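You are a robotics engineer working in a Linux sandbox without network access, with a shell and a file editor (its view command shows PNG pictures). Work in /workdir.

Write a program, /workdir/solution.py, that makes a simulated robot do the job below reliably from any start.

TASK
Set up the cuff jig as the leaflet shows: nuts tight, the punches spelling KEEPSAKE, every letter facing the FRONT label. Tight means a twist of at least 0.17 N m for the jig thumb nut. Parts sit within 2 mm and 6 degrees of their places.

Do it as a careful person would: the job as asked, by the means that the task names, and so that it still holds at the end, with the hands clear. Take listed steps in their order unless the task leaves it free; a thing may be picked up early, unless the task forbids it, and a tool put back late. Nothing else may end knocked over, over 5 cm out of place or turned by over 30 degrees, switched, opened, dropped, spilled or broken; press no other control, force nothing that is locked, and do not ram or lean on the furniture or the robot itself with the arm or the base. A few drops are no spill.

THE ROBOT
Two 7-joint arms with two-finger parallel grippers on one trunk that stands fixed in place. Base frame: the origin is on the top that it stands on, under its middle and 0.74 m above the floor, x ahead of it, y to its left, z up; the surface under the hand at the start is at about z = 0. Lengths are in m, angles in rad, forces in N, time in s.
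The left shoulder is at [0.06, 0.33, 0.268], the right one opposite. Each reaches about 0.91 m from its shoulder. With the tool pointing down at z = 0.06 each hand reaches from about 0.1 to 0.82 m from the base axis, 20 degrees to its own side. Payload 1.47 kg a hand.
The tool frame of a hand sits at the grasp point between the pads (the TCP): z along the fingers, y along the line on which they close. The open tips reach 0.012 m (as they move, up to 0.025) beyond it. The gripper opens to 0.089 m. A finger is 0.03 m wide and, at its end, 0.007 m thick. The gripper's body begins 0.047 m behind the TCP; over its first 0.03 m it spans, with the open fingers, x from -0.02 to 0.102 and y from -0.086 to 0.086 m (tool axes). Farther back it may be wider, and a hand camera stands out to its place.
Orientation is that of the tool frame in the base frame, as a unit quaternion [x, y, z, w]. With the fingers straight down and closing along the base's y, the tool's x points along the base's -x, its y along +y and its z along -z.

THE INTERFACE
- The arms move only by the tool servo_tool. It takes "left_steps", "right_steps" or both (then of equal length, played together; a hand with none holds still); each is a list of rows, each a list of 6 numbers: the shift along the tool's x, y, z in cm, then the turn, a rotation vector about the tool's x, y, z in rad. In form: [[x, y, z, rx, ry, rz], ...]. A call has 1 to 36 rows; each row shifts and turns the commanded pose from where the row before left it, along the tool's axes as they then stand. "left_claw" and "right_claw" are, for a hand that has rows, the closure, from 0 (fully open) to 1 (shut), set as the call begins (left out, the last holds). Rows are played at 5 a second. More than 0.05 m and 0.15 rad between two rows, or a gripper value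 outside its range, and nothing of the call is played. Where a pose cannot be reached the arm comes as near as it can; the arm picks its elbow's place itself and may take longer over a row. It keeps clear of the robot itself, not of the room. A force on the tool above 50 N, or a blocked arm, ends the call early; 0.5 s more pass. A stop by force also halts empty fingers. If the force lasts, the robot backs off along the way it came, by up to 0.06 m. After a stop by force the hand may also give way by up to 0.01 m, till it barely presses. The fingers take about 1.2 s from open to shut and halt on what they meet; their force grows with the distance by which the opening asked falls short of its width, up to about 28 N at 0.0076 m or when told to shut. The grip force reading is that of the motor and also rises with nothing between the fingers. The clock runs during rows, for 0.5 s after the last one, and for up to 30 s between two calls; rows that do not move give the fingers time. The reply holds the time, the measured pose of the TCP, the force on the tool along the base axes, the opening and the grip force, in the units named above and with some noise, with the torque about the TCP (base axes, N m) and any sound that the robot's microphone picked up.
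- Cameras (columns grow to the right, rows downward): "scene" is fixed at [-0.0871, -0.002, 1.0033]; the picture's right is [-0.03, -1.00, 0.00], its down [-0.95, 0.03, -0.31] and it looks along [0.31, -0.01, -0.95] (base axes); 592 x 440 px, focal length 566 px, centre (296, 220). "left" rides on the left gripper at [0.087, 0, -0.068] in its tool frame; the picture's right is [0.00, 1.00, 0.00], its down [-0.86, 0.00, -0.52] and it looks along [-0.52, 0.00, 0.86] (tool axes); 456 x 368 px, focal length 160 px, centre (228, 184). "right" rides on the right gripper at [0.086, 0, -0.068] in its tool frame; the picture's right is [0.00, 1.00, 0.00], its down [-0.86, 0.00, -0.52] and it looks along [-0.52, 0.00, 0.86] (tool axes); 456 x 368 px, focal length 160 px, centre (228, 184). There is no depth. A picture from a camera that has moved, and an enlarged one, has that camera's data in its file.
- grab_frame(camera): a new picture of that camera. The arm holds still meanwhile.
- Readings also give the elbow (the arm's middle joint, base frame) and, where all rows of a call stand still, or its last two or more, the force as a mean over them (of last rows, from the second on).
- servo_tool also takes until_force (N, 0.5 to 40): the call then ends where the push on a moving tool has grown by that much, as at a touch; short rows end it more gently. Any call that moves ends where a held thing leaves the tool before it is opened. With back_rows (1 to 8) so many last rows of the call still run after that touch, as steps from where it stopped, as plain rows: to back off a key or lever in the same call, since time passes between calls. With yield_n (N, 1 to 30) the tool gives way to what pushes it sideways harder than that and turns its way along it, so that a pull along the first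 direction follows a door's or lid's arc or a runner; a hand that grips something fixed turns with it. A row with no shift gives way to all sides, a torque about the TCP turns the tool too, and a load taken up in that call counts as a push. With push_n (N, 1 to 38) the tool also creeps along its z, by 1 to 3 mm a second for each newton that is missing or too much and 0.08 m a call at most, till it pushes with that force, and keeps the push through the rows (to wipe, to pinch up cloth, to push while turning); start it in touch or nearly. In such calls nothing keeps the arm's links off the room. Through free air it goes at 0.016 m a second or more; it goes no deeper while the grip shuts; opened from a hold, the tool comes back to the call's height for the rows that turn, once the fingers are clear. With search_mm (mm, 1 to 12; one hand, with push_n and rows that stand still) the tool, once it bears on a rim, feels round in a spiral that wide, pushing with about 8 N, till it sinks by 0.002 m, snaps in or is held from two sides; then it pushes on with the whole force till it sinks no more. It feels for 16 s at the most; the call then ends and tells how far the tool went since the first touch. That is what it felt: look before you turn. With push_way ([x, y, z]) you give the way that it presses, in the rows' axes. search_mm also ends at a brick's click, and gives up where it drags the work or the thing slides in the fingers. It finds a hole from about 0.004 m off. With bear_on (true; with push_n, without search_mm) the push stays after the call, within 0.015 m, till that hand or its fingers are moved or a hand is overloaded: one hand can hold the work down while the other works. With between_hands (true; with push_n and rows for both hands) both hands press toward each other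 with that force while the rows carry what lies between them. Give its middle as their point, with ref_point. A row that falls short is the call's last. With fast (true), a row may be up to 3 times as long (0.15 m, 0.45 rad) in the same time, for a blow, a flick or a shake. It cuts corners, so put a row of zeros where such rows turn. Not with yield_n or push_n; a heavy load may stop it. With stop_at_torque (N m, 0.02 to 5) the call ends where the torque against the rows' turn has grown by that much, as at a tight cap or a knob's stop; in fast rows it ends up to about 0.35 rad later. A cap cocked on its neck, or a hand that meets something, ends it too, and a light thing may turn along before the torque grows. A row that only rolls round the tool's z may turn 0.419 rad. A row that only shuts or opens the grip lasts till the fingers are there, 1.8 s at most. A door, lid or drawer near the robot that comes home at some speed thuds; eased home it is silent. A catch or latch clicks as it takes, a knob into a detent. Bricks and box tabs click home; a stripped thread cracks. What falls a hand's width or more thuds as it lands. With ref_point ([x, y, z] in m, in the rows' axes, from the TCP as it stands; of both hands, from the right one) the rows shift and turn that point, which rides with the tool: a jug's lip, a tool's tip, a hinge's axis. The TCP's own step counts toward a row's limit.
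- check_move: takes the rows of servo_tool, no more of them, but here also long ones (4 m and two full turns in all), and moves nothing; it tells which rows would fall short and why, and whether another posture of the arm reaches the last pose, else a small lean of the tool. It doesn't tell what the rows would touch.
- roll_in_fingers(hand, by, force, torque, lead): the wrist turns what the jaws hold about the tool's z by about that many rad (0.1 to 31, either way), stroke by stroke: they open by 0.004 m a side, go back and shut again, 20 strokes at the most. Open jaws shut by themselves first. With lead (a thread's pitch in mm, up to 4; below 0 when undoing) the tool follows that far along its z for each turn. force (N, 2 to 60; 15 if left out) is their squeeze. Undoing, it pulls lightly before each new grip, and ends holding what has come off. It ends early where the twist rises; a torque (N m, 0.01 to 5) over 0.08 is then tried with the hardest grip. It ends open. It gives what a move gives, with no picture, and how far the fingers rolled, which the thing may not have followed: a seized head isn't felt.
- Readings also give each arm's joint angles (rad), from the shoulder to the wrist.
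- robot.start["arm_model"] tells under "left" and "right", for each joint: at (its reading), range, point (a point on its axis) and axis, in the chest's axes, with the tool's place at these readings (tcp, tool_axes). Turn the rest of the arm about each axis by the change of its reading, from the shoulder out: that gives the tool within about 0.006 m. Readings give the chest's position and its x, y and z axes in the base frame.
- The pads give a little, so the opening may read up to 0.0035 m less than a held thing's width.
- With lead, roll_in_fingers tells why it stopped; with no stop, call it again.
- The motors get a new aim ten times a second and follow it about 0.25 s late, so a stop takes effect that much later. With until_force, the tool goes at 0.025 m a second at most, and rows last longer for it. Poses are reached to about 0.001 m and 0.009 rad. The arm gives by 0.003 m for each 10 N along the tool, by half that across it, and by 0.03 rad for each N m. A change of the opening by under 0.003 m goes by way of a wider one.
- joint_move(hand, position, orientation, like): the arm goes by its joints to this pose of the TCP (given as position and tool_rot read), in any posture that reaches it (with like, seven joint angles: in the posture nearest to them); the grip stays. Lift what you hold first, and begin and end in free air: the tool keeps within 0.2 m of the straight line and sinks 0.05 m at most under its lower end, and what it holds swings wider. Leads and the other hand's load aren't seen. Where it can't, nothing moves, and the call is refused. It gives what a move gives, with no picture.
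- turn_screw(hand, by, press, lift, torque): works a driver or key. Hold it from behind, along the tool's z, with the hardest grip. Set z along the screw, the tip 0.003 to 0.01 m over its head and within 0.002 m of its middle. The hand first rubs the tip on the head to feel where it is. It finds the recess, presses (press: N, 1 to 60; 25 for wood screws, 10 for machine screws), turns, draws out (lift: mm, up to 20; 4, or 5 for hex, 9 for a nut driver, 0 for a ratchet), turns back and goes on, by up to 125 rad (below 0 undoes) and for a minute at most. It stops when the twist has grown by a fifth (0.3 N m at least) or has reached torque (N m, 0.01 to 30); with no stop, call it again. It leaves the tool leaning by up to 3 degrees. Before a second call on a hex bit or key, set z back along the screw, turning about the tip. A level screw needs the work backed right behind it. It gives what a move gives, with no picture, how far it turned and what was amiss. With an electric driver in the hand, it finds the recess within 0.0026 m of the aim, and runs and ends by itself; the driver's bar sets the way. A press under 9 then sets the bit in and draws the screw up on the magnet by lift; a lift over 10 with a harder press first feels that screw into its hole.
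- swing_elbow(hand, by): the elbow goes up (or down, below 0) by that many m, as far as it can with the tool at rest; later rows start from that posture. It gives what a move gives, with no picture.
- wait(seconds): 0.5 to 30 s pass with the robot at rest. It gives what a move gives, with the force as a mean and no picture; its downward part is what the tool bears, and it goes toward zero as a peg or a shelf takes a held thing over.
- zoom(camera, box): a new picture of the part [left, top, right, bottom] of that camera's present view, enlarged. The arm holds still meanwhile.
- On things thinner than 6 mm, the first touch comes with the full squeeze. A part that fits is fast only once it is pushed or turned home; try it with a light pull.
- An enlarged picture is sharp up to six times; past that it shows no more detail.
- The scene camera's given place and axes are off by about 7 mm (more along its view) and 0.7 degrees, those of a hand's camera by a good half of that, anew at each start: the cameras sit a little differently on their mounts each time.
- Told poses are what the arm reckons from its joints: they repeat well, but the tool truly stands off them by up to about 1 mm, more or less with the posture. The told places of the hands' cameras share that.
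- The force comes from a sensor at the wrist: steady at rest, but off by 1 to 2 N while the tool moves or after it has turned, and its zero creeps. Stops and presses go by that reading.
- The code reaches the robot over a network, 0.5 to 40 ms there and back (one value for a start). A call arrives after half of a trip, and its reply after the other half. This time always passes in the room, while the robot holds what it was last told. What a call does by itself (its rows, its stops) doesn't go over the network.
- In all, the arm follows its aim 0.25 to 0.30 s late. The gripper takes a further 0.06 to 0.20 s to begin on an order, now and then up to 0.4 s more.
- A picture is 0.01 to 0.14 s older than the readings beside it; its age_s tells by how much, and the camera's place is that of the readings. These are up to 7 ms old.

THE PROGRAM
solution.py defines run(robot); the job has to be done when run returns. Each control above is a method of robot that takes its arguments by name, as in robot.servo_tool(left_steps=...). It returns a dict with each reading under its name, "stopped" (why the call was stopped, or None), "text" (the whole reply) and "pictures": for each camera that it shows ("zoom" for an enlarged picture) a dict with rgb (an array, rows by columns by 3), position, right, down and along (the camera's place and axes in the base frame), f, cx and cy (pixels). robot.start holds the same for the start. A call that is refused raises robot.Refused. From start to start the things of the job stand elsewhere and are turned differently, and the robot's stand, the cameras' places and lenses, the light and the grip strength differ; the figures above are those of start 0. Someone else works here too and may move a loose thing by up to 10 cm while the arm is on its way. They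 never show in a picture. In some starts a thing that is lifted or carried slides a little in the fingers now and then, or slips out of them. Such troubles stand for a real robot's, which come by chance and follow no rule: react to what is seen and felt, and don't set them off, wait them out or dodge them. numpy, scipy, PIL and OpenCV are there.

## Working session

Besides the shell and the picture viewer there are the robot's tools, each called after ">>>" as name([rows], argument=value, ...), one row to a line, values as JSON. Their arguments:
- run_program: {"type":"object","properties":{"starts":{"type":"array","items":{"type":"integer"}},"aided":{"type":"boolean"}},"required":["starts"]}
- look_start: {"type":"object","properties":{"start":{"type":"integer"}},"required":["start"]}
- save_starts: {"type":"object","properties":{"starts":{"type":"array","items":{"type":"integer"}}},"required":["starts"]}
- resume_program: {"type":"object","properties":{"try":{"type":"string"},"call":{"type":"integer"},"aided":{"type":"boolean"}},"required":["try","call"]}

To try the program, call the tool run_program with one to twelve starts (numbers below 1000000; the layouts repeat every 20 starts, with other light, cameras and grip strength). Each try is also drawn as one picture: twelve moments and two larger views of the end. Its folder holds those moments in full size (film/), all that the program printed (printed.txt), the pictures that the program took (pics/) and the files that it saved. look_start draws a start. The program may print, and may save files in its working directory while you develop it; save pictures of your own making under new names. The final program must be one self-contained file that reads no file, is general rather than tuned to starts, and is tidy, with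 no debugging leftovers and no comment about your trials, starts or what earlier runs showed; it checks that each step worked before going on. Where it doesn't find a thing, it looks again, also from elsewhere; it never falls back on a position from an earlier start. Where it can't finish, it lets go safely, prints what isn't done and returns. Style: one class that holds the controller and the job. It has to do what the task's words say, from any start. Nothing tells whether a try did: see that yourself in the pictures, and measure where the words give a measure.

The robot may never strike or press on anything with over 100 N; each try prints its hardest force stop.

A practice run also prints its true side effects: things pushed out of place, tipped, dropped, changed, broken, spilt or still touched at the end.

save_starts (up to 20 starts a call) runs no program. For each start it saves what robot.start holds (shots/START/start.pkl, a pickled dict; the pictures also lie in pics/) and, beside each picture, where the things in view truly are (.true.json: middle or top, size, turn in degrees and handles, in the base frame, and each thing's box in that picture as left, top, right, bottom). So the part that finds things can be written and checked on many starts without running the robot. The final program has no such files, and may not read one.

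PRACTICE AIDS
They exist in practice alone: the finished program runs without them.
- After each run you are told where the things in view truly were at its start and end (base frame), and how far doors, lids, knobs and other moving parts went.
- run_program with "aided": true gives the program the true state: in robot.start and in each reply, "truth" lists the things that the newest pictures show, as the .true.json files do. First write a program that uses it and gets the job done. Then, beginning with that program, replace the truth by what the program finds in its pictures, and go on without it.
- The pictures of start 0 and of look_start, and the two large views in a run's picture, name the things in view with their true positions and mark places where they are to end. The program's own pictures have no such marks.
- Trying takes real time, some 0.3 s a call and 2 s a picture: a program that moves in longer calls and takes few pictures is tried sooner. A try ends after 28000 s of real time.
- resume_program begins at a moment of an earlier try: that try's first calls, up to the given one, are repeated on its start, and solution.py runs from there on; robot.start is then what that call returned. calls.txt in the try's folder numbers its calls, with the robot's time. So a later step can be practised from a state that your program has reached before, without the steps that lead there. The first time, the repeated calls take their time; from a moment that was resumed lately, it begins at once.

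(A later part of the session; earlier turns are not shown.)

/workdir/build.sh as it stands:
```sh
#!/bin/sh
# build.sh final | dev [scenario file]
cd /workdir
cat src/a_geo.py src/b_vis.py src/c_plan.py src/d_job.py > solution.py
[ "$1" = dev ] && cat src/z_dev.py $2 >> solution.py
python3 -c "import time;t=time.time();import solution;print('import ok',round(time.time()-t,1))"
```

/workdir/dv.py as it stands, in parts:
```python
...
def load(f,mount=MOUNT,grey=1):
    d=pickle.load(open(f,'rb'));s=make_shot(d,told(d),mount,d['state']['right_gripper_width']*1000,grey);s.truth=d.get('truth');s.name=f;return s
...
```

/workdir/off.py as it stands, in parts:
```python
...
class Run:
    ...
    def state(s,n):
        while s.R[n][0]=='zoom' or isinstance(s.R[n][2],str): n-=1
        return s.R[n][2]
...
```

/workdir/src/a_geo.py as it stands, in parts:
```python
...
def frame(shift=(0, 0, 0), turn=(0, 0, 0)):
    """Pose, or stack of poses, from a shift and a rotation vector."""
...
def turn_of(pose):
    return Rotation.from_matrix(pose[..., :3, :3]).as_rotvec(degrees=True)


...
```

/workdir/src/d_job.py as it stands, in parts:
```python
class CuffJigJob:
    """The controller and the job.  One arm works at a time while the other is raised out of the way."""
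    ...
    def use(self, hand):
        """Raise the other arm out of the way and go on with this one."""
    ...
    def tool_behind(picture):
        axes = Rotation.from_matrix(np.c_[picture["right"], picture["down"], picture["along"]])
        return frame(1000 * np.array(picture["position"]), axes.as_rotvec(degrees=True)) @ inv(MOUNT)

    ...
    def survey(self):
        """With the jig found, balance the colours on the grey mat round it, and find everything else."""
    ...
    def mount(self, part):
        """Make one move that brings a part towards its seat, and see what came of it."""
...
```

>>> run_program(starts=[66,67,72,73,74,75,76,77,78,79,81,83], aided=false)

```text
start 66: the program ran to its end; ended at 1226 s after 507 calls; force stops 0; side effects: none; picture: runs/027_start66/film.png
truly, at the start (base frame, m): copper cuff blank middle [0.335, -0.12, 0.021], turned -90.0 degrees; blue guide bar middle [0.394, -0.346, 0.026], turned 101.0 degrees; cuff punch middle [0.26, 0.113, 0.047], turned -90.0 degrees; cuff punch middle [0.2, 0.147, 0.047], turned -90.0 degrees; cuff punch middle [0.26, 0.045, 0.047], turned -90.0 degrees; cuff punch middle [0.2, 0.079, 0.047], turned -90.0 degrees; cuff punch middle [0.26, 0.147, 0.047], turned -90.0 degrees; cuff punch middle [0.2, 0.113, 0.047], turned -90.0 degrees; cuff punch middle [0.2, 0.045, 0.047], turned -90.0 degrees; cuff punch middle [0.26, 0.079, 0.047], turned -90.0 degrees; jig thumb nut middle [0.235, -0.29, 0.015], turned -90.0 degrees; jig thumb nut middle [0.235, -0.355, 0.015], turned -90.0 degrees; cuff jig leaflet middle [0.542, -0.12, 0.133], turned -90.0 degrees; grey work board middle [0.275, -0.12, 0.015], turned -90.0 degrees; cuff jig middle [0.2, -0.12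, 0.042], turned -90.0 degrees
truly, at the end (base frame, m): copper cuff blank middle [0.2, -0.119, 0.036], turned 90.0 degrees; blue guide bar middle [0.2, -0.119, 0.052], turned -90.0 degrees; cuff punch middle [0.199, -0.154, 0.072], turned -90.0 degrees; cuff punch middle [0.199, -0.168, 0.072], turned -90.0 degrees; cuff punch middle [0.2, -0.084, 0.072], turned -90.0 degrees; cuff punch middle [0.2, -0.112, 0.072], turned -91.0 degrees; cuff punch middle [0.199, -0.126, 0.072], turned -91.0 degrees; cuff punch middle [0.2, -0.14, 0.072], turned -90.0 degrees; cuff punch middle [0.2, -0.07, 0.072], turned -90.0 degrees; cuff punch middle [0.2, -0.098, 0.072], turned -90.0 degrees; jig thumb nut middle [0.2, -0.212, 0.069], turned -49.0 degrees; jig thumb nut middle [0.2, -0.028, 0.069], turned 113.0 degrees; cuff jig middle [0.2, -0.12, 0.042], turned -90.0 degrees; grey work board middle [0.275, -0.12, 0.015], turned -90.0 degrees; cuff jig leaflet middle [0.542, -0.12, 0.133], turned -90.0 degrees

start 67: the program ran to its end; ended at 1181 s after 503 calls; force stops 0; side effects: none; picture: runs/027_start67/film.png
truly, at the start (base frame, m): copper cuff blank middle [0.335, -0.12, 0.021], turned -90.0 degrees; blue guide bar middle [0.38, -0.408, 0.018], turned -2.0 degrees; cuff punch middle [0.26, 0.113, 0.047], turned -90.0 degrees; cuff punch middle [0.2, 0.147, 0.047], turned -90.0 degrees; cuff punch middle [0.26, 0.045, 0.047], turned -90.0 degrees; cuff punch middle [0.2, 0.079, 0.047], turned -90.0 degrees; cuff punch middle [0.26, 0.147, 0.047], turned -90.0 degrees; cuff punch middle [0.2, 0.113, 0.047], turned -90.0 degrees; cuff punch middle [0.2, 0.045, 0.047], turned -90.0 degrees; cuff punch middle [0.26, 0.079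, 0.047], turned -90.0 degrees; jig thumb nut middle [0.245, -0.257, 0.015], turned -178.0 degrees; jig thumb nut middle [0.235, -0.355, 0.015], turned -90.0 degrees; cuff jig leaflet middle [0.544, -0.13, 0.133], turned -92.0 degrees; grey work board middle [0.275, -0.12, 0.015], turned -90.0 degrees; cuff jig middle [0.2, -0.12, 0.042], turned -90.0 degrees
truly, at the end (base frame, m): copper cuff blank middle [0.2, -0.12, 0.036], turned -90.0 degrees; blue guide bar middle [0.2, -0.12, 0.052], turned -90.0 degrees; cuff punch middle [0.2, -0.154, 0.072], turned -90.0 degrees; cuff punch middle [0.2, -0.169, 0.072], turned -90.0 degrees; cuff punch middle [0.2, -0.085, 0.072], turned -89.0 degrees; cuff punch middle [0.2, -0.113, 0.072], turned -90.0 degrees; cuff punch middle [0.2, -0.127, 0.072], turned -90.0 degrees; cuff punch middle [0.2, -0.141, 0.072], turned -90.0 degrees; cuff punch middle [0.2, -0.071, 0.072], turned -90.0 degrees; cuff punch middle [0.2, -0.099, 0.072], turned -90.0 degrees; jig thumb nut middle [0.2, -0.028, 0.069], turned 80.0 degrees; jig thumb nut middle [0.2, -0.212, 0.069], turned -87.0 degrees; cuff jig middle [0.2, -0.12, 0.042], turned -90.0 degrees; grey work board middle [0.275, -0.12, 0.015], turned -90.0 degrees; cuff jig leaflet middle [0.544, -0.13, 0.133], turned -92.0 degrees

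start 72: the program ran to its end; ended at 1349 s after 560 calls; force stops 0; side effects: none; picture: runs/027_start72/film.png
truly, at the start (base frame, m): copper cuff blank middle [0.435, -0.02, 0.021], turned -90.0 degrees; blue guide bar middle [0.49, -0.2, 0.026], turned -90.0 degrees; cuff punch middle [0.36, 0.213, 0.047], turned -90.0 degrees; cuff punch middle [0.3, 0.247, 0.047], turned -90.0 degrees; cuff punch middle [0.36, 0.145, 0.047], turned -90.0 degrees; cuff punch middle [0.3, 0.179, 0.047], turned -90.0 degrees; cuff punch middle [0.36, 0.247, 0.047], turned -90.0 degrees; cuff punch middle [0.3, 0.213, 0.047], turned -90.0 degrees; cuff punch middle [0.3, 0.145, 0.047], turned -90.0 degrees; cuff punch middle [0.36, 0.179, 0.047], turned -90.0 degrees; jig thumb nut middle [0.349, -0.205, 0.015], turned -50.0 degrees; jig thumb nut middle [0.349, -0.269, 0.015], turned -13.0 degrees; cuff jig leaflet middle [0.642, -0.02, 0.133], turned -90.0 degrees; grey work board middle [0.375, -0.02, 0.015], turned -90.0 degrees; cuff jig middle [0.3, -0.02, 0.042], turned -90.0 degrees
truly, at the end (base frame, m): copper cuff blank middle [0.3, -0.02, 0.036], turned -90.0 degrees; blue guide bar middle [0.3, -0.021, 0.052], turned -90.0 degrees; cuff punch middle [0.299, -0.056, 0.072], turned -90.0 degrees; cuff punch middle [0.3, -0.07, 0.072], turned -90.0 degrees; cuff punch middle [0.3, 0.014, 0.072], turned -90.0 degrees; cuff punch middle [0.3, -0.014, 0.072], turned -90.0 degrees; cuff punch middle [0.299, -0.028, 0.072], turned -90.0 degrees; cuff punch middle [0.3, -0.042, 0.072], turned -90.0 degrees; cuff punch middle [0.299, 0.028, 0.072], turned -90.0 degrees; cuff punch middle [0.299, 0.0, 0.072], turned -90.0 degrees;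 jig thumb nut middle [0.3, -0.113, 0.069], turned 158.0 degrees; jig thumb nut middle [0.3, 0.071, 0.069], turned -136.0 degrees; cuff jig middle [0.3, -0.021, 0.042], turned -90.0 degrees; grey work board middle [0.375, -0.02, 0.015], turned -90.0 degrees; cuff jig leaflet middle [0.642, -0.02, 0.133], turned -90.0 degrees

start 73: the program ran to its end; ended at 1408 s after 589 calls; force stops 0; side effects: none; picture: runs/027_start73/film.png
truly, at the start (base frame, m): copper cuff blank middle [0.385, -0.12, 0.021], turned -90.0 degrees; blue guide bar middle [0.325, -0.103, 0.018], turned 84.0 degrees; cuff punch middle [0.31, 0.113, 0.047], turned -90.0 degrees; cuff punch middle [0.25, 0.147, 0.047], turned -90.0 degrees; cuff punch middle [0.31, 0.045, 0.047], turned -90.0 degrees; cuff punch middle [0.25, 0.079, 0.047], turned -90.0 degrees; cuff punch middle [0.31, 0.147, 0.047], turned -90.0 degrees; cuff punch middle [0.25, 0.113, 0.047], turned -90.0 degrees; cuff punch middle [0.25, 0.045, 0.047], turned -90.0 degrees; cuff punch middle [0.31, 0.079, 0.047], turned -90.0 degrees; jig thumb nut middle [0.285, -0.29, 0.015], turned -90.0 degrees; jig thumb nut middle [0.285, -0.355, 0.015], turned -90.0 degrees; cuff jig leaflet middle [0.592, -0.137, 0.133], turned -90.0 degrees; grey work board middle [0.325, -0.12, 0.015], turned -90.0 degrees; cuff jig middle [0.25, -0.12, 0.042], turned -90.0 degrees
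truly, at the end (base frame, m): copper cuff blank middle [0.247, -0.119, 0.036], turned -88.0 degrees; blue guide bar middle [0.247, -0.119, 0.052], turned 92.0 degrees; cuff punch middle [0.249, -0.155, 0.072], turned -88.0 degrees; cuff punch middle [0.249, -0.168, 0.072], turned -88.0 degrees; cuff punch middle [0.246, -0.085, 0.072], turned -89.0 degrees; cuff punch middle [0.247, -0.113, 0.072], turned -88.0 degrees; cuff punch middle [0.248, -0.126, 0.072], turned -88.0 degrees; cuff punch middle [0.248, -0.141, 0.072], turned -88.0 degrees; cuff punch middle [0.245, -0.07, 0.072], turned -88.0 degrees; cuff punch middle [0.247, -0.098, 0.072], turned -88.0 degrees; jig thumb nut middle [0.243, -0.028, 0.069], turned 19.0 degrees; jig thumb nut middle [0.25, -0.212, 0.069], turned 174.0 degrees; cuff jig middle [0.247, -0.12, 0.042], turned -88.0 degrees; grey work board middle [0.325, -0.12, 0.015], turned -90.0 degrees; cuff jig leaflet middle [0.592, -0.137, 0.133], turned -90.0 degrees

start 74: the program ran to its end; ended at 1146 s after 472 calls; force stops 0; side effects: none; picture: runs/027_start74/film.png
truly, at the start (base frame, m): copper cuff blank middle [0.335, -0.12, 0.021], turned -90.0 degrees; blue guide bar middle [0.387, -0.369, 0.026], turned 179.0 degrees; cuff punch middle [0.26, 0.113, 0.047], turned -90.0 degrees; cuff punch middle [0.2, 0.147, 0.047], turned -90.0 degrees; cuff punch middle [0.26, 0.045, 0.047], turned -90.0 degrees; cuff punch middle [0.2, 0.079, 0.047], turned -90.0 degrees; cuff punch middle [0.26, 0.147, 0.047], turned -90.0 degrees; cuff punch middle [0.2, 0.113, 0.047], turned -90.0 degrees; cuff punch middle [0.2, 0.045, 0.047], turned -90.0 degrees; cuff punch middle [0.26, 0.079, 0.047],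 turned -90.0 degrees; jig thumb nut middle [0.235, -0.29, 0.015], turned -90.0 degrees; jig thumb nut middle [0.235, -0.355, 0.015], turned -90.0 degrees; cuff jig leaflet middle [0.542, -0.12, 0.133], turned -90.0 degrees; grey work board middle [0.275, -0.12, 0.015], turned -90.0 degrees; cuff jig middle [0.2, -0.12, 0.042], turned -90.0 degrees
truly, at the end (base frame, m): copper cuff blank middle [0.2, -0.12, 0.036], turned -90.0 degrees; blue guide bar middle [0.2, -0.119, 0.052], turned 90.0 degrees; cuff punch middle [0.2, -0.155, 0.072], turned -90.0 degrees; cuff punch middle [0.2, -0.169, 0.072], turned -90.0 degrees; cuff punch middle [0.2, -0.085, 0.072], turned -90.0 degrees; cuff punch middle [0.2, -0.112, 0.072], turned -90.0 degrees; cuff punch middle [0.2, -0.126, 0.072], turned -90.0 degrees; cuff punch middle [0.201, -0.14, 0.072], turned -90.0 degrees; cuff punch middle [0.2, -0.07, 0.072], turned -90.0 degrees; cuff punch middle [0.201, -0.099, 0.072], turned -90.0 degrees; jig thumb nut middle [0.2, -0.212, 0.069], turned -99.0 degrees; jig thumb nut middle [0.2, -0.028, 0.069], turned 125.0 degrees; cuff jig middle [0.2, -0.12, 0.042], turned -90.0 degrees; grey work board middle [0.275, -0.12, 0.015], turned -90.0 degrees; cuff jig leaflet middle [0.542, -0.12, 0.133], turned -90.0 degrees

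start 75: the program ran to its end; ended at 1346 s after 544 calls; force stops 0; side effects: none; picture: runs/027_start75/film.png
truly, at the start (base frame, m): copper cuff blank middle [0.335, -0.12, 0.021], turned -90.0 degrees; blue guide bar middle [0.408, -0.188, 0.024], turned 96.0 degrees; cuff punch middle [0.26, 0.113, 0.047], turned -90.0 degrees; cuff punch middle [0.2, 0.147, 0.047], turned -90.0 degrees; cuff punch middle [0.26, 0.045, 0.047], turned -90.0 degrees; cuff punch middle [0.2, 0.079, 0.047], turned -90.0 degrees; cuff punch middle [0.26, 0.147, 0.047], turned -90.0 degrees; cuff punch middle [0.2, 0.113, 0.047], turned -90.0 degrees; cuff punch middle [0.2, 0.045, 0.047], turned -90.0 degrees; cuff punch middle [0.26, 0.079, 0.047], turned -90.0 degrees; jig thumb nut middle [0.235, -0.29, 0.015], turned -90.0 degrees; jig thumb nut middle [0.235, -0.355, 0.015], turned -90.0 degrees; cuff jig leaflet middle [0.548, -0.139, 0.133], turned -89.0 degrees; grey work board middle [0.275, -0.12, 0.015], turned -90.0 degrees; cuff jig middle [0.2, -0.12, 0.042], turned -90.0 degrees
truly, at the end (base frame, m): copper cuff blank middle [0.199, -0.12, 0.036], turned 90.0 degrees; blue guide bar middle [0.2, -0.119, 0.052], turned -91.0 degrees; cuff punch middle [0.2, -0.154, 0.072], turned -91.0 degrees; cuff punch middle [0.199, -0.168, 0.072], turned -90.0 degrees; cuff punch middle [0.2, -0.084, 0.072], turned -91.0 degrees; cuff punch middle [0.2, -0.112, 0.072], turned -91.0 degrees; cuff punch middle [0.2, -0.127, 0.072], turned -91.0 degrees; cuff punch middle [0.199, -0.14, 0.072], turned -90.0 degrees; cuff punch middle [0.201, -0.07, 0.072], turned -91.0 degrees; cuff punch middle [0.2, -0.098, 0.072], turned -91.0 degrees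; jig thumb nut middle [0.2, -0.028, 0.069], turned 85.0 degrees; jig thumb nut middle [0.199, -0.212, 0.069], turned -78.0 degrees; cuff jig middle [0.2, -0.12, 0.042], turned -90.0 degrees; grey work board middle [0.275, -0.12, 0.015], turned -90.0 degrees; cuff jig leaflet middle [0.548, -0.139, 0.133], turned -89.0 degrees

start 76: the program ran to its end; ended at 1247 s after 503 calls; force stops 0; side effects: none; picture: runs/027_start76/film.png
truly, at the start (base frame, m): copper cuff blank middle [0.335, -0.12, 0.021], turned -90.0 degrees; blue guide bar middle [0.399, -0.369, 0.026], turned 178.0 degrees; cuff punch middle [0.26, 0.113, 0.047], turned -90.0 degrees; cuff punch middle [0.2, 0.147, 0.047], turned -90.0 degrees; cuff punch middle [0.26, 0.045, 0.047], turned -90.0 degrees; cuff punch middle [0.2, 0.079, 0.047], turned -90.0 degrees; cuff punch middle [0.26, 0.147, 0.047], turned -90.0 degrees; cuff punch middle [0.2, 0.113, 0.047], turned -90.0 degrees; cuff punch middle [0.2, 0.045, 0.047], turned -90.0 degrees; cuff punch middle [0.26, 0.079, 0.047], turned -90.0 degrees; jig thumb nut middle [0.244, -0.266, 0.015], turned 39.0 degrees; jig thumb nut middle [0.235, -0.355, 0.015], turned -90.0 degrees; cuff jig leaflet middle [0.541, -0.102, 0.133], turned -89.0 degrees; grey work board middle [0.275, -0.12, 0.015], turned -90.0 degrees; cuff jig middle [0.2, -0.12, 0.042], turned -90.0 degrees
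truly, at the end (base frame, m): copper cuff blank middle [0.2, -0.12, 0.036], turned 90.0 degrees; blue guide bar middle [0.2, -0.12, 0.052], turned 90.0 degrees; cuff punch middle [0.201, -0.155, 0.072], turned -90.0 degrees; cuff punch middle [0.2, -0.169, 0.072], turned -90.0 degrees; cuff punch middle [0.201, -0.085, 0.072], turned -90.0 degrees; cuff punch middle [0.2, -0.113, 0.072], turned -90.0 degrees; cuff punch middle [0.201, -0.127, 0.072], turned -89.0 degrees; cuff punch middle [0.201, -0.141, 0.072], turned -89.0 degrees; cuff punch middle [0.2, -0.071, 0.072], turned -90.0 degrees; cuff punch middle [0.201, -0.099, 0.072], turned -90.0 degrees; jig thumb nut middle [0.2, -0.028, 0.069], turned 135.0 degrees; jig thumb nut middle [0.2, -0.212, 0.069], turned -67.0 degrees; cuff jig middle [0.2, -0.12, 0.042], turned -90.0 degrees; grey work board middle [0.275, -0.12, 0.015], turned -90.0 degrees; cuff jig leaflet middle [0.541, -0.102, 0.133], turned -89.0 degrees

start 77: the program ran to its end; ended at 1252 s after 507 calls; force stops 0; side effects: none; picture: runs/027_start77/film.png
truly, at the start (base frame, m): copper cuff blank middle [0.335, -0.12, 0.021], turned -90.0 degrees; blue guide bar middle [0.337, -0.428, 0.017], turned 12.0 degrees; cuff punch middle [0.26, 0.113, 0.047], turned -90.0 degrees; cuff punch middle [0.2, 0.147, 0.047], turned -90.0 degrees; cuff punch middle [0.26, 0.045, 0.047], turned -90.0 degrees; cuff punch middle [0.2, 0.079, 0.047], turned -90.0 degrees; cuff punch middle [0.26, 0.147, 0.047], turned -90.0 degrees; cuff punch middle [0.2, 0.113, 0.047], turned -90.0 degrees; cuff punch middle [0.2, 0.045, 0.047], turned -90.0 degrees; cuff punch middle [0.26, 0.079, 0.047], turned -90.0 degrees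; jig thumb nut middle [0.235, -0.29, 0.015], turned -90.0 degrees; jig thumb nut middle [0.235, -0.355, 0.015], turned -90.0 degrees; cuff jig leaflet middle [0.543, -0.096, 0.133], turned -88.0 degrees; grey work board middle [0.275, -0.12, 0.015], turned -90.0 degrees; cuff jig middle [0.2, -0.12, 0.042], turned -90.0 degrees
truly, at the end (base frame, m): copper cuff blank middle [0.2, -0.12, 0.036], turned -90.0 degrees; blue guide bar middle [0.199, -0.121, 0.052], turned -90.0 degrees; cuff punch middle [0.2, -0.156, 0.072], turned -90.0 degrees; cuff punch middle [0.199, -0.17, 0.072], turned -90.0 degrees; cuff punch middle [0.199, -0.086, 0.072], turned -90.0 degrees; cuff punch middle [0.199, -0.114, 0.072], turned -90.0 degrees; cuff punch middle [0.199, -0.128, 0.072], turned -90.0 degrees; cuff punch middle [0.199, -0.142, 0.072], turned -90.0 degrees; cuff punch middle [0.199, -0.072, 0.072], turned -90.0 degrees; cuff punch middle [0.2, -0.1, 0.072], turned -90.0 degrees; jig thumb nut middle [0.2, -0.212, 0.069], turned -83.0 degrees; jig thumb nut middle [0.2, -0.028, 0.069], turned 28.0 degrees; cuff jig middle [0.2, -0.12, 0.042], turned -90.0 degrees; grey work board middle [0.275, -0.12, 0.015], turned -90.0 degrees; cuff jig leaflet middle [0.543, -0.096, 0.133], turned -88.0 degrees

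start 78: the program ran to its end; ended at 1144 s after 468 calls; force stops 0; side effects: none; picture: runs/027_start78/film.png
truly, at the start (base frame, m): copper cuff blank middle [0.335, -0.12, 0.021], turned -90.0 degrees; blue guide bar middle [0.4, -0.388, 0.018], turned 173.0 degrees; cuff punch middle [0.26, 0.113, 0.047], turned -90.0 degrees; cuff punch middle [0.2, 0.147, 0.047], turned -90.0 degrees; cuff punch middle [0.26, 0.045, 0.047], turned -90.0 degrees; cuff punch middle [0.2, 0.079, 0.047], turned -90.0 degrees; cuff punch middle [0.26, 0.147, 0.047], turned -90.0 degrees; cuff punch middle [0.2, 0.113, 0.047], turned -90.0 degrees; cuff punch middle [0.2, 0.045, 0.047], turned -90.0 degrees; cuff punch middle [0.26, 0.079, 0.047], turned -90.0 degrees; jig thumb nut middle [0.247, -0.28, 0.015], turned -91.0 degrees; jig thumb nut middle [0.235, -0.355, 0.015], turned -90.0 degrees; cuff jig leaflet middle [0.542, -0.107, 0.133], turned -91.0 degrees; grey work board middle [0.275, -0.12, 0.015], turned -90.0 degrees; cuff jig middle [0.2, -0.12, 0.042], turned -90.0 degrees
truly, at the end (base frame, m): copper cuff blank middle [0.201, -0.12, 0.036], turned -90.0 degrees; blue guide bar middle [0.201, -0.119, 0.052], turned 89.0 degrees; cuff punch middle [0.2, -0.154, 0.072], turned -91.0 degrees; cuff punch middle [0.2, -0.169, 0.072], turned -91.0 degrees; cuff punch middle [0.201, -0.085, 0.072], turned -90.0 degrees; cuff punch middle [0.201, -0.112, 0.072], turned -90.0 degrees; cuff punch middle [0.201, -0.126, 0.072], turned -90.0 degrees; cuff punch middle [0.2, -0.141, 0.072], turned -90.0 degrees; cuff punch middle [0.201, -0.07, 0.072], turned -91.0 degrees; cuff punch middle [0.201, -0.099, 0.072], turned -90.0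 degrees; jig thumb nut middle [0.2, -0.212, 0.069], turned -90.0 degrees; jig thumb nut middle [0.201, -0.028, 0.069], turned 22.0 degrees; cuff jig middle [0.201, -0.12, 0.042], turned -90.0 degrees; grey work board middle [0.275, -0.12, 0.015], turned -90.0 degrees; cuff jig leaflet middle [0.542, -0.107, 0.133], turned -91.0 degrees

start 79: the program ran to its end; ended at 1213 s after 500 calls; force stops 0; side effects: none; picture: runs/027_start79/film.png
truly, at the start (base frame, m): copper cuff blank middle [0.335, -0.12, 0.021], turned -90.0 degrees; blue guide bar middle [0.342, -0.304, 0.023], turned 47.0 degrees; cuff punch middle [0.26, 0.113, 0.047], turned -90.0 degrees; cuff punch middle [0.2, 0.147, 0.047], turned -90.0 degrees; cuff punch middle [0.26, 0.045, 0.047], turned -90.0 degrees; cuff punch middle [0.2, 0.079, 0.047], turned -90.0 degrees; cuff punch middle [0.26, 0.147, 0.047], turned -90.0 degrees; cuff punch middle [0.2, 0.113, 0.047], turned -90.0 degrees; cuff punch middle [0.2, 0.045, 0.047], turned -90.0 degrees; cuff punch middle [0.26, 0.079, 0.047], turned -90.0 degrees; jig thumb nut middle [0.235, -0.29, 0.015], turned -90.0 degrees; jig thumb nut middle [0.235, -0.355, 0.015], turned -90.0 degrees; cuff jig leaflet middle [0.543, -0.111, 0.133], turned -90.0 degrees; grey work board middle [0.275, -0.12, 0.015], turned -90.0 degrees; cuff jig middle [0.2, -0.12, 0.042], turned -90.0 degrees
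truly, at the end (base frame, m): copper cuff blank middle [0.2, -0.119, 0.036], turned -90.0 degrees; blue guide bar middle [0.2, -0.12, 0.052], turned -90.0 degrees; cuff punch middle [0.2, -0.155, 0.072], turned -91.0 degrees; cuff punch middle [0.199, -0.169, 0.072], turned -90.0 degrees; cuff punch middle [0.2, -0.085, 0.072], turned -90.0 degrees; cuff punch middle [0.2, -0.113, 0.072], turned -91.0 degrees; cuff punch middle [0.2, -0.127, 0.072], turned -90.0 degrees; cuff punch middle [0.2, -0.141, 0.072], turned -90.0 degrees; cuff punch middle [0.2, -0.071, 0.072], turned -90.0 degrees; cuff punch middle [0.2, -0.099, 0.072], turned -91.0 degrees; jig thumb nut middle [0.2, -0.212, 0.069], turned -113.0 degrees; jig thumb nut middle [0.2, -0.028, 0.069], turned 99.0 degrees; cuff jig middle [0.2, -0.12, 0.042], turned -90.0 degrees; grey work board middle [0.275, -0.12, 0.015], turned -90.0 degrees; cuff jig leaflet middle [0.543, -0.111, 0.133], turned -90.0 degrees

start 81: the program ran to its end; ended at 2634 s after 1665 calls; force stops 0; side effects: none; picture: runs/027_start81/film.png
truly, at the start (base frame, m): copper cuff blank middle [0.335, -0.07, 0.021], turned -90.0 degrees; blue guide bar middle [0.39, -0.25, 0.026], turned -90.0 degrees; cuff punch middle [0.26, 0.163, 0.047], turned -90.0 degrees; cuff punch middle [0.2, 0.197, 0.047], turned -90.0 degrees; cuff punch middle [0.26, 0.095, 0.047], turned -90.0 degrees; cuff punch middle [0.2, 0.129, 0.047], turned -90.0 degrees; cuff punch middle [0.26, 0.197, 0.047], turned -90.0 degrees; cuff punch middle [0.2, 0.163, 0.047], turned -90.0 degrees; cuff punch middle [0.2, 0.095, 0.047], turned -90.0 degrees; cuff punch middle [0.26, 0.129, 0.047], turned -90.0 degrees;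 jig thumb nut middle [0.235, -0.24, 0.015], turned -90.0 degrees; jig thumb nut middle [0.235, -0.305, 0.015], turned -90.0 degrees; cuff jig leaflet middle [0.539, -0.059, 0.133], turned -89.0 degrees; grey work board middle [0.275, -0.07, 0.015], turned -90.0 degrees; cuff jig middle [0.2, -0.07, 0.042], turned -90.0 degrees
truly, at the end (base frame, m): copper cuff blank middle [0.308, -0.203, 0.009], turned 89.0 degrees; blue guide bar middle [0.39, -0.25, 0.026], turned -90.0 degrees; cuff punch middle [0.26, 0.163, 0.047], turned -90.0 degrees; cuff punch middle [0.2, 0.197, 0.047], turned -90.0 degrees; cuff punch middle [0.26, 0.095, 0.047], turned -90.0 degrees; cuff punch middle [0.2, 0.129, 0.047], turned -90.0 degrees; cuff punch middle [0.26, 0.197, 0.047], turned -90.0 degrees; cuff punch middle [0.2, 0.163, 0.047], turned -90.0 degrees; cuff punch middle [0.2, 0.095, 0.047], turned -90.0 degrees; cuff punch middle [0.26, 0.129, 0.047], turned -90.0 degrees; jig thumb nut middle [0.235, -0.24, 0.015], turned -90.0 degrees; jig thumb nut middle [0.235, -0.305, 0.015], turned -90.0 degrees; cuff jig middle [0.2, -0.069, 0.042], turned -90.0 degrees; grey work board middle [0.275, -0.07, 0.015], turned -90.0 degrees; cuff jig leaflet middle [0.539, -0.059, 0.133], turned -89.0 degrees; purple cloth middle [0.277, -0.524, 0.0], its own corners [[0.149, -0.393, 0.001], [0.144, -0.642, 0.001], [0.397, -0.649, 0.001], [0.401, -0.4, 0.002]], 100% lying open
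Stopped: too many tries with the blank. Not done: mount blank, mount guide bar, mount left nut, mount right nut, tighten left nut, tighten right nut, mount punch 1 (K), mount punch 2 (E), mount punch 3 (E), mount punch 4 (P), mount punch 5 (S), mount punch 6 (A), mount punch 7 (K), mount punch 8 (E)

start 83: the program ran to its end; ended at 1348 s after 557 calls; force stops 0; side effects: none; picture: runs/027_start83/film.png
truly, at the start (base frame, m): copper cuff blank middle [0.335, -0.12, 0.021], turned -90.0 degrees; blue guide bar middle [0.438, -0.333, 0.01], turned -89.0 degrees; cuff punch middle [0.26, 0.113, 0.047], turned -90.0 degrees; cuff punch middle [0.2, 0.147, 0.047], turned -90.0 degrees; cuff punch middle [0.26, 0.045, 0.047], turned -90.0 degrees; cuff punch middle [0.2, 0.079, 0.047], turned -90.0 degrees; cuff punch middle [0.26, 0.147, 0.047], turned -90.0 degrees; cuff punch middle [0.2, 0.113, 0.047], turned -90.0 degrees; cuff punch middle [0.2, 0.045, 0.047], turned -90.0 degrees; cuff punch middle [0.26, 0.079, 0.047], turned -90.0 degrees; jig thumb nut middle [0.232, -0.266, 0.015], turned -105.0 degrees; jig thumb nut middle [0.218, -0.345, 0.015], turned 103.0 degrees; cuff jig leaflet middle [0.546, -0.118, 0.133], turned -89.0 degrees; grey work board middle [0.275, -0.12, 0.015], turned -90.0 degrees; cuff jig middle [0.2, -0.12, 0.042], turned -90.0 degrees
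truly, at the end (base frame, m): blue guide bar middle [0.2, -0.12, 0.052], turned -90.0 degrees; cuff punch middle [0.2, -0.155, 0.072], turned -90.0 degrees; cuff punch middle [0.2, -0.169, 0.072], turned -90.0 degrees; cuff punch middle [0.2, -0.085, 0.072], turned -90.0 degrees; cuff punch middle [0.2, -0.113, 0.072], turned -90.0 degrees; cuff punch middle [0.2, -0.127, 0.072], turned -90.0 degrees; cuff punch middle [0.199, -0.141, 0.072], turned -90.0 degrees; cuff punch middle [0.199, -0.071, 0.072], turned -90.0 degrees; cuff punch middle [0.2, -0.099, 0.072], turned -90.0 degrees; jig thumb nut middle [0.2, -0.028, 0.069], turned -9.0 degrees; jig thumb nut middle [0.2, -0.212, 0.069], turned 129.0 degrees; cuff jig middle [0.2, -0.12, 0.042], turned -90.0 degrees; grey work board middle [0.275, -0.12, 0.015], turned -90.0 degrees; cuff jig leaflet middle [0.553, -0.119, 0.133], turned -90.0 degrees
```

```bash
cd /workdir; cp solution.py sol_027.py; ls runs/027_start81 runs/027_start81/film; ls runs/027_start81/pics | head -3; ls runs/027_start81/pics | wc -l; sed -n 66,175p runs/027_start81/calls.txt | cut -c1-150 | grep -v zoom | head -40
```

```text
runs/027_start81:
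calls.txt
film
film.png
pics
printed.txt
solution.py

runs/027_start81/film:
00_0s.png
01_59s.png
02_152s.png
03_240s.png
04_375s.png
05_587s.png
06_902s.png
07_1118s.png
08_1380s.png
09_1703s.png
10_2334s.png
11_2634s.png
000_left.json
000_left.png
000_right.json
1156
66 135.3 s joint_move
68 142.2 s joint_move
70 145.3 s joint_move
72 148.4 s joint_move
74 151.9 s joint_move
75 153.7 s servo_tool
76 154.5 s servo_tool
79 155.7 s servo_tool
80 157.5 s servo_tool
81 159.2 s servo_tool
82 160.0 s servo_tool
83 162.9 s servo_tool
84 165.1 s servo_tool
87 167.6 s servo_tool
88 168.6 s servo_tool
89 169.4 s servo_tool
92 171.4 s servo_tool
93 172.2 s servo_tool
94 173.0 s servo_tool
95 173.7 s servo_tool
98 175.8 s servo_tool
99 176.5 s servo_tool
100 177.3 s servo_tool
101 178.1 s servo_tool
102 179.1 s servo_tool
103 179.9 s servo_tool
106 182.2 s servo_tool
107 185.9 s joint_move
109 189.1 s joint_move
111 192.2 s joint_move
113 198.8 s servo_tool
114 201.0 s servo_tool
117 203.7 s servo_tool
118 204.5 s servo_tool
119 205.2 s servo_tool
120 206.0 s servo_tool
123 208.2 s servo_tool
124 209.0 s servo_tool
125 209.8 s servo_tool
126 210.5 s servo_tool
```

View /workdir/runs/027_start81/film.png

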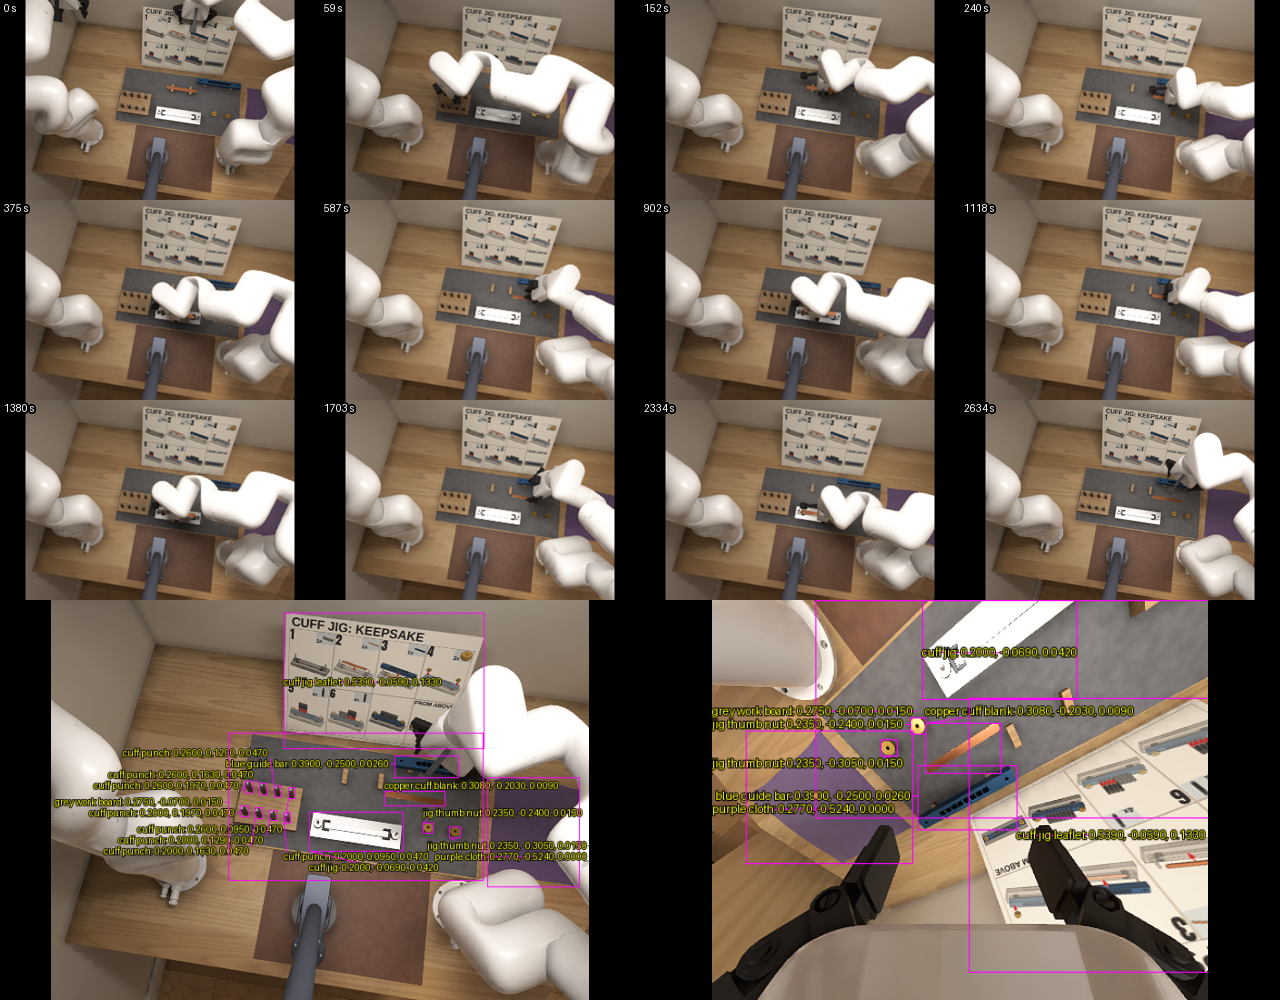

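```bash
cd /workdir && cat > src/s_one.py <<'E'
def scenario(job):
    job.use("right"); job.survey(); job.mount(job.blank)
E
./build.sh dev src/s_one.py
```

```text
import ok 1.2
```

>>> run_program(starts=[81], aided=true)

```text
start 81: the program ran to its end; ended at 274 s after 164 calls; force stops 0; side effects: none; picture: runs/028_start81/film.png
truly, at the start (base frame, m): copper cuff blank middle [0.335, -0.07, 0.021], turned -90.0 degrees; blue guide bar middle [0.39, -0.25, 0.026], turned -90.0 degrees; cuff punch middle [0.26, 0.163, 0.047], turned -90.0 degrees; cuff punch middle [0.2, 0.197, 0.047], turned -90.0 degrees; cuff punch middle [0.26, 0.095, 0.047], turned -90.0 degrees; cuff punch middle [0.2, 0.129, 0.047], turned -90.0 degrees; cuff punch middle [0.26, 0.197, 0.047], turned -90.0 degrees; cuff punch middle [0.2, 0.163, 0.047], turned -90.0 degrees; cuff punch middle [0.2, 0.095, 0.047], turned -90.0 degrees; cuff punch middle [0.26, 0.129, 0.047], turned -90.0 degrees; jig thumb nut middle [0.235, -0.24, 0.015], turned -90.0 degrees; jig thumb nut middle [0.235, -0.305, 0.015], turned -90.0 degrees; cuff jig leaflet middle [0.539, -0.059, 0.133], turned -89.0 degrees; grey work board middle [0.275, -0.07, 0.015], turned -90.0 degrees; cuff jig middle [0.2, -0.07, 0.042], turned -90.0 degrees
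truly, at the end (base frame, m): copper cuff blank middle [0.307, -0.207, 0.009], turned -90.0 degrees; blue guide bar middle [0.39, -0.25, 0.026], turned -90.0 degrees; cuff punch middle [0.26, 0.163, 0.047], turned -90.0 degrees; cuff punch middle [0.2, 0.197, 0.047], turned -90.0 degrees; cuff punch middle [0.26, 0.095, 0.047], turned -90.0 degrees; cuff punch middle [0.2, 0.129, 0.047], turned -90.0 degrees; cuff punch middle [0.26, 0.197, 0.047], turned -90.0 degrees; cuff punch middle [0.2, 0.163, 0.047], turned -90.0 degrees; cuff punch middle [0.2, 0.095, 0.047], turned -90.0 degrees; cuff punch middle [0.26, 0.129, 0.047], turned -90.0 degrees; jig thumb nut middle [0.235, -0.24, 0.015], turned -90.0 degrees; jig thumb nut middle [0.235, -0.305, 0.015], turned -90.0 degrees; cuff jig middle [0.2, -0.07, 0.042], turned -90.0 degrees; grey work board middle [0.275, -0.07, 0.015], turned -90.0 degrees; cuff jig leaflet middle [0.539, -0.059, 0.133], turned -89.0 degrees
```

```bash
cd /workdir && grep -v "^     \." runs/028_start81/log.txt | grep -v settle | sed -E 's/ +/ /g; s/array//g; s/\[[0-9., ]+\] (slid)/\1/; s/ cpu.*//' | cut -c1-150 | head -50; grep -B2 "track jig" runs/028_start81/log.txt | grep zoom | tr -d '\n' | tr -s ' '
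```

```text
 calibrate -> None [0.19, 0.33, 0.16, 0.17, 0.16, 0.2, 0.19, 0.63, 0.27, 0.4, 0.2, 0.13, 0.16, 0.21] [-2.1 -3.1 -3.6] ERR [ 3.3 0.1 -0.4] tilt 0/0.0
>> survey call 14
 find_front -> None
>> locate rack call 23
 recognise rack -> [232.8 146.3 8.1 0. -0. -90. ] [0.6, 0.6, 0.6, 0.6]
 read_rack -> None ['S', 'E', 'K', 'A', 'E', 'P', 'E', 'K', 0.89, 0.88, 0.93, 0.93, 0.91, 0.87] ['K', 'E', 'E', 'P', 'S', 'A', 'K', 'E']
>> locate guide bar call 35
 recognise guide bar -> [ 393.4 -249.8 25.8 -0.5 -0.5 -89.9] [('chamfer', 0.0), 0.65, 0.65, 0.64, 0.64, 0.47, 0.47, 0.47] ERR [ 3.4 0.2 -0.2] tilt 0/0
 recognise guide bar -> [ 393.4 -249.9 25.6 -0.4 -0.4 -89.9] [('chamfer', -144.0), 0.67, 0.67, 0.66, 0.66, 0.41, 0.5, 0.28] ERR [ 3.4 0.1 -0.4] tilt 0
>> locate left nut call 49
 recognise left nut -> [ 238.3 -240.1 15.4 0. -0. 127.5] [0.95, 0.48] ERR [ 3.3 -0.1 0.4] tilt 0/0.0
>> locate right nut call 55
 recognise right nut -> [ 238.2 -305.2 15.5 -0. -0. -140.4] [0.92, 0.44] ERR [ 3.2 -0.2 0.5] tilt 0/0.0
 recognise right nut -> [ 237.8 -305.4 14.1 -0. -0. -169. ] [0.86, 0.86, 0.84, 0.85, 0.85, 0.42] ERR [ 2.8 -0.4 -0.9] tilt 0/0.0
>> locate blank call 67
 recognise blank -> [338.2 -69.9 20.4 -0.1 -0.1 -89.9] [0.84, 0.84, 0.84, 0.84, 0.83, 0.84, 0.84, 0.83, 0.84] ERR [ 3.2 0.1 -0.6] tilt 0/0.1
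>> mount blank call 73
 plan blank -> ('grasp', ([ -0., 0., 18., 0., 180., 0.]), 'jig', ([ 0., 0., 28., 0., 0., 0.]))
 track blank -> [337.9 -68.3 20.4 -0.1 -0.1 -89.9] [0.92] ERR [ 2.9 1.7 -0.6] tilt 0/0.1
 pick blank -> True
 carry blank -> None
 track jig -> [203.1 -68.6 8.1 -0. -0. -89.9] [0.64] ERR [ 3.1 1.4 -0.4] tilt 0/0.0
 sight blank -> slid [-2.1 0. -0.7 -0. -0.5 -0. ] ERR [ 0.1 -0. 0.4] tilt 0/0.4
 track jig -> [203.1 -68.5 8.1 -0. -0. -89.8] [0.75] ERR [ 3.1 1.5 -0.4] tilt 0/0.0
 sight blank -> slid [-2.4 -0. 0.3 -0. -1.2 -0. ] ERR [ 0. -0.5 -1. ] tilt 1/1.0
 lower [ 203.1 -66.5 52.6 -126.5 -126.8 -1.4] -> 8.206087838622565
 track jig -> [203.2 -68.3 8.1 -0. -0. -89.9] [0.73] ERR [ 3.2 1.7 -0.4] tilt 0/0.0
 sight blank -> slid [-2. -0. -1.3 0. -0.2 -0.1] ERR [ 0.3 -0.3 0.9] tilt 2/1.1
>> locate jig call 96
 recognise jig -> [203.1 -69.8 8.1 0. 0. -89.8] [0.53, 0.53, 0.53, 0.52] ERR [ 3.1 0.2 -0.4] tilt 0/0.0
 carry blank -> None
 track jig -> [203. -68.5 8.1 -0. -0. -89.9] [0.6] ERR [ 3. 1.5 -0.4] tilt 0/0.0
 sight blank -> slid [-2. -0. -0.2 0. -0. -0.1] ERR [ 0.6 -0.2 0.5] tilt 0/0.1
 track jig -> [203.1 -68.5 8.1 -0. -0. -89.9] [0.74] ERR [ 3.1 1.5 -0.4] tilt 0/0.0
 sight blank -> slid [-2.2 -0. 0.5 0. -0.5 -0.1] ERR [-0.3 -0.6 0.8] tilt 0/0.5
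 lower [ 203.1 -66.5 52.8 -126.9 -127.1 -0.6] -> 7.406262488038827
 track jig -> [203.2 -68.6 8.1 -0. -0. -89.9] [0.75] ERR [ 3.2 1.4 -0.4] tilt 0/0.0
 sight blank -> slid [-2.8 -0. 2.4 -0. -1.8 -0. ] ERR [ 0.6 -1. -1.4] tilt 1/0.7
 lower [ 203.2 -66.4 54.7 -126.2 -126.5 -2. ] -> 6.18606321819442
 track jig -> [203.2 -68.4 8.1 -0. -0. -89.8] [0.73] ERR [ 3.2 1.6 -0.4] tilt 0/0.0
 sight blank -> slid [ 0.2 0. -0.2 0. 0.1 -0. ] ERR [ 0.3 -0.5 -1.6] tilt 2/0.3
 lower [ 203.2 -66.4 54.5 -126.3 -126.6 -1.8] -> 5.897311707642515
 track jig -> [203.1 -68.6 8.1 0. -0. -89.9] [0.68] ERR [ 3.1 1.4 -0.4] tilt 0/0.0
 sight blank -> slid [ 0.2 -0. -0.2 -0. 0.1 -0. ] ERR [ 0.2 -0.6 -1.8] tilt 2/0.2
 lower [ 203.1 -66.6 54.5 -126.3 -126.5 -1.9] -> 6.176469057206326
 track jig -> [203. -68.6 8.1 0. -0. -89.9] [0.71] ERR [ 3. 1.4 -0.4] tilt 0/0.0
 sight blank -> slid [ 0.1 0. -0.2 -0. 0.2 0. ] ERR [ 0.3 -0.5 -1.6] tilt 2/0.3
 lower [ 203. -66.4 54.5 -126.4 -126.6 -1.8] -> 6.292371265825551
 put blank -> None
 plan blank -> None
 . 85 zoom . 86 zoom . 90 zoom . 91 zoom . 95 zoom . 96 zoom . 106 zoom . 107 zoom . 109 zoom . 110 zoom . 117 zoom . 118 zoom . 125 zoom . 126 zoom . 130 zoom . 131 zoom . 134 zoom . 135 zoom
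```

```bash
cd /workdir && cat > t10.py <<'E'
from off import *
for d in sorted(sum([glob.glob('runs/'+a) for a in sys.argv[1:]],[])):
    r=Run(d); j=r.job
    for h in ('right','left'):
        D=[];L=[]
        for n,(name,kw,out) in enumerate(r.R):
            if name=='zoom' and kw['camera']==h:
                s=r.state(n); T=frame(1000*np.array(s[h+'_position']),Rotation.from_quat(s[h+'_tool_rot']).as_rotvec(degrees=True))
                B=j.tool_behind(out['pictures']['zoom']); D.append(T[:3,3]-B[:3,3]); L.append(T[:3,:3])
        if not D: continue
        D=np.array(D); A=np.concatenate([np.c_[np.eye(3),R] for R in L]); x=np.linalg.lstsq(A,D.ravel(),rcond=None)[0]
        print(d[5:],h,'start offset',j.offsets[h],'world',x[:3],'tool',x[3:],'rms %.2f'%(A@x-D.ravel()).std())
print(r.R[2][2].keys() if r.R[2][0]=='zoom' else [o.keys() for n,k,o in r.R if n=='zoom'][0])
E
python3 t10.py 028_start81 026_start6[0-2]
```

```text
026_start60 right start offset [-0.03  0.28  0.09] world [-0.16  0.29  0.46] tool [-0.02  0.05  0.39] rms 0.16
026_start60 left start offset [-0.96  0.76  0.05] world [ -0.78   0.64 -27.25] tool [  0.03   0.08 -27.2 ] rms 0.16
026_start61 right start offset [ 0.48  0.16 -0.23] world [ 0.2  -0.13  0.34] tool [0.01 0.15 0.34] rms 0.17
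026_start61 left start offset [ 0.57 -0.01 -0.19] world [  0.66  -0.17 -23.69] tool [  0.05   0.21 -23.44] rms 0.18
026_start62 right start offset [ 0.12  0.08 -0.2 ] world [0.11 0.31 0.45] tool [0.01 0.07 0.4 ] rms 0.17
026_start62 left start offset [ 0.32  1.01 -0.07] world [  0.34   1.   -13.27] tool [  0.06   0.01 -13.22] rms 0.12
028_start81 right start offset [2.61 0.31 1.49] world [-0.3   0.31  0.15] tool [-2.69  0.1  -1.4 ] rms 0.15
dict_keys(['stopped', 'text', '1.27 times; it has an f, cx and cy of its own', 'truth', 'pictures'])
```

```bash
cd /workdir && cat > t10.py <<'E'
from off import *
for d in sorted(sum([glob.glob('runs/'+a) for a in sys.argv[1:]],[])):
    r=Run(d); j=r.job
    for h in ('right',):
        D=[];L=[];W=[];K=[]
        for n,(name,kw,out) in enumerate(r.R):
            if name=='zoom' and kw['camera']==h:
                s=r.state(n); T=frame(1000*np.array(s[h+'_position']),Rotation.from_quat(s[h+'_tool_rot']).as_rotvec(degrees=True))
                B=j.tool_behind(out['pictures']['zoom']); D.append(T[:3,3]-B[:3,3]); L.append(T[:3,:3]); W.append(turn_of(inv(B)@T))
        D=np.array(D); W=np.array(W); A=np.concatenate([np.c_[np.eye(3),R] for R in L]); x=np.linalg.lstsq(A,D.ravel(),rcond=None)[0]
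        e=(A@x-D.ravel()).reshape(-1,3)
        print(d[5:],'world',x[:3],'tool',x[3:],'rms',e.std(0),'max',abs(e).max(0),'rot',W.mean(0),W.std(0))
E
python3 t10.py 028_start81 '026_start6[0-5]' '023_start5[2-4]'; python3 - <<'E'
import sys; sys.path.insert(0,'/workdir')
from off import *
import json
for d in sorted(glob.glob('/workdir/shots/*/start.pkl'))[:20]:
    s=pickle.load(open(d,'rb')); j=CuffJigJob(Record(start=s)); print(d[15:-10], j.offsets['left'], j.offsets['right'], end=' | ')
print(); print(open('/workdir/runs/028_start81/pics/000_right.json').read()[:700].replace('\n','').replace('  ',''))
E
```

```text
023_start52 world [ 0.21 -0.15  0.36] tool [ 0.   -0.03  0.38] rms [0.16 0.15 0.2 ] max [0.49 0.43 0.58] rot [-0.   -0.02  0.02] [0.09 0.09 0.05]
023_start53 world [0.27 0.42 0.22] tool [ 0.01 -0.02  0.13] rms [0.15 0.15 0.19] max [0.39 0.33 0.54] rot [ 0.02 -0.02  0.  ] [0.08 0.07 0.05]
023_start54 world [-0.12 -0.23  0.39] tool [0.01 0.12 0.42] rms [0.17 0.17 0.17] max [0.57 0.57 0.51] rot [-0.   -0.03 -0.08] [0.05 0.05 0.05]
026_start60 world [-0.16  0.29  0.46] tool [-0.02  0.05  0.39] rms [0.18 0.15 0.15] max [0.49 0.48 0.43] rot [-0.   -0.02 -0.03] [0.07 0.06 0.05]
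026_start61 world [ 0.2  -0.13  0.34] tool [0.01 0.15 0.34] rms [0.16 0.15 0.19] max [0.46 0.36 0.5 ] rot [ 0.   -0.04 -0.11] [0.09 0.09 0.05]
026_start62 world [0.11 0.31 0.45] tool [0.01 0.07 0.4 ] rms [0.17 0.14 0.18] max [0.44 0.41 0.49] rot [ 0.   -0.02 -0.03] [0.08 0.08 0.06]
026_start63 world [-0.12 -0.34  0.3 ] tool [-0.01 -0.06  0.26] rms [0.16 0.15 0.19] max [0.48 0.45 0.67] rot [-0.   -0.03  0.05] [0.05 0.05 0.05]
026_start64 world [0.31 0.07 0.27] tool [ 0.01 -0.03  0.23] rms [0.15 0.14 0.18] max [0.45 0.44 0.45] rot [-0.   -0.03  0.03] [0.06 0.06 0.05]
026_start65 world [ 0.08 -0.46  0.31] tool [-0.    0.03  0.26] rms [0.15 0.15 0.2 ] max [0.37 0.39 0.62] rot [-0.01 -0.03 -0.02] [0.08 0.09 0.05]
028_start81 world [-0.3   0.31  0.15] tool [-2.69  0.1  -1.4 ] rms [0.14 0.15 0.16] max [0.28 0.43 0.51] rot [ 0.02 -0.01 -0.03] [0.07 0.07 0.04]
0 [0.84 0.43 0.15] [0.33 0.07 0.43] | 1 [ 0.29  1.05 -0.21] [0.39 0.49 0.29] | 10 [-0.79  0.49 -0.09] [-0.28  0.48 -0.2 ] | 11 [ 0.72 -0.06 -0.18] [0.47 0.03 0.09] | 12 [-0.08 -0.96 -0.28] [-0.17 -0.33 -0.06] | 13 [-0.34 -1.13 -0.29] [-0.29 -0.72 -0.21] | 14 [ 1.03 -0.17 -0.19] [ 0.16 -0.28  0.04] | 15 [ 0.77 -1.04  0.15] [ 0.16 -0.44  0.21] | 16 [ 0.63  0.72 -0.33] [ 0.25  0.04 -0.14] | 17 [-0.12 -0.73 -0.46] [-0.28 -0.05 -0.17] | 18 [ 0.74  0.86 -0.28] [-0.15  0.35  0.13] | 19 [ 0.85 -0.06 -0.34] [ 0.55 -0.11  0.36] | 2 [-1.52 -0.19  1.31] [-0.29 -0.16  0.35] | 3 [-0.65 -0.78 -0.24] [-0.34 -0.24 -0.12] | 4 [ 0.34  0.34 -0.68] [0.15 0.11 0.04] | 5 [ 0.79  0.52 -0.14] [0.36 0.05 0.15] | 6 [-0.19  0.97  0.06] [-0.23  0.15 -0.01] | 7 [ 0.66 -0.04 -0.15] [ 0.24 -0.54 -0.15] | 8 [0.34 1.07 0.05] [-0.03  0.47 -0.21] | 9 [-1.03  0.6  -0.3 ] [-0.44  0.   -0.61] | 
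{"position": [0.4604, -0.0638, 0.329], "right": [0.0, 1.0, -0.0002], "down": [0.855, 0.0001, 0.5186], "along": [0.5186, -0.0001, -0.855], "f": 159.6, "cx": 228.0, "cy": 184.0, "age_s": 0.027}
```

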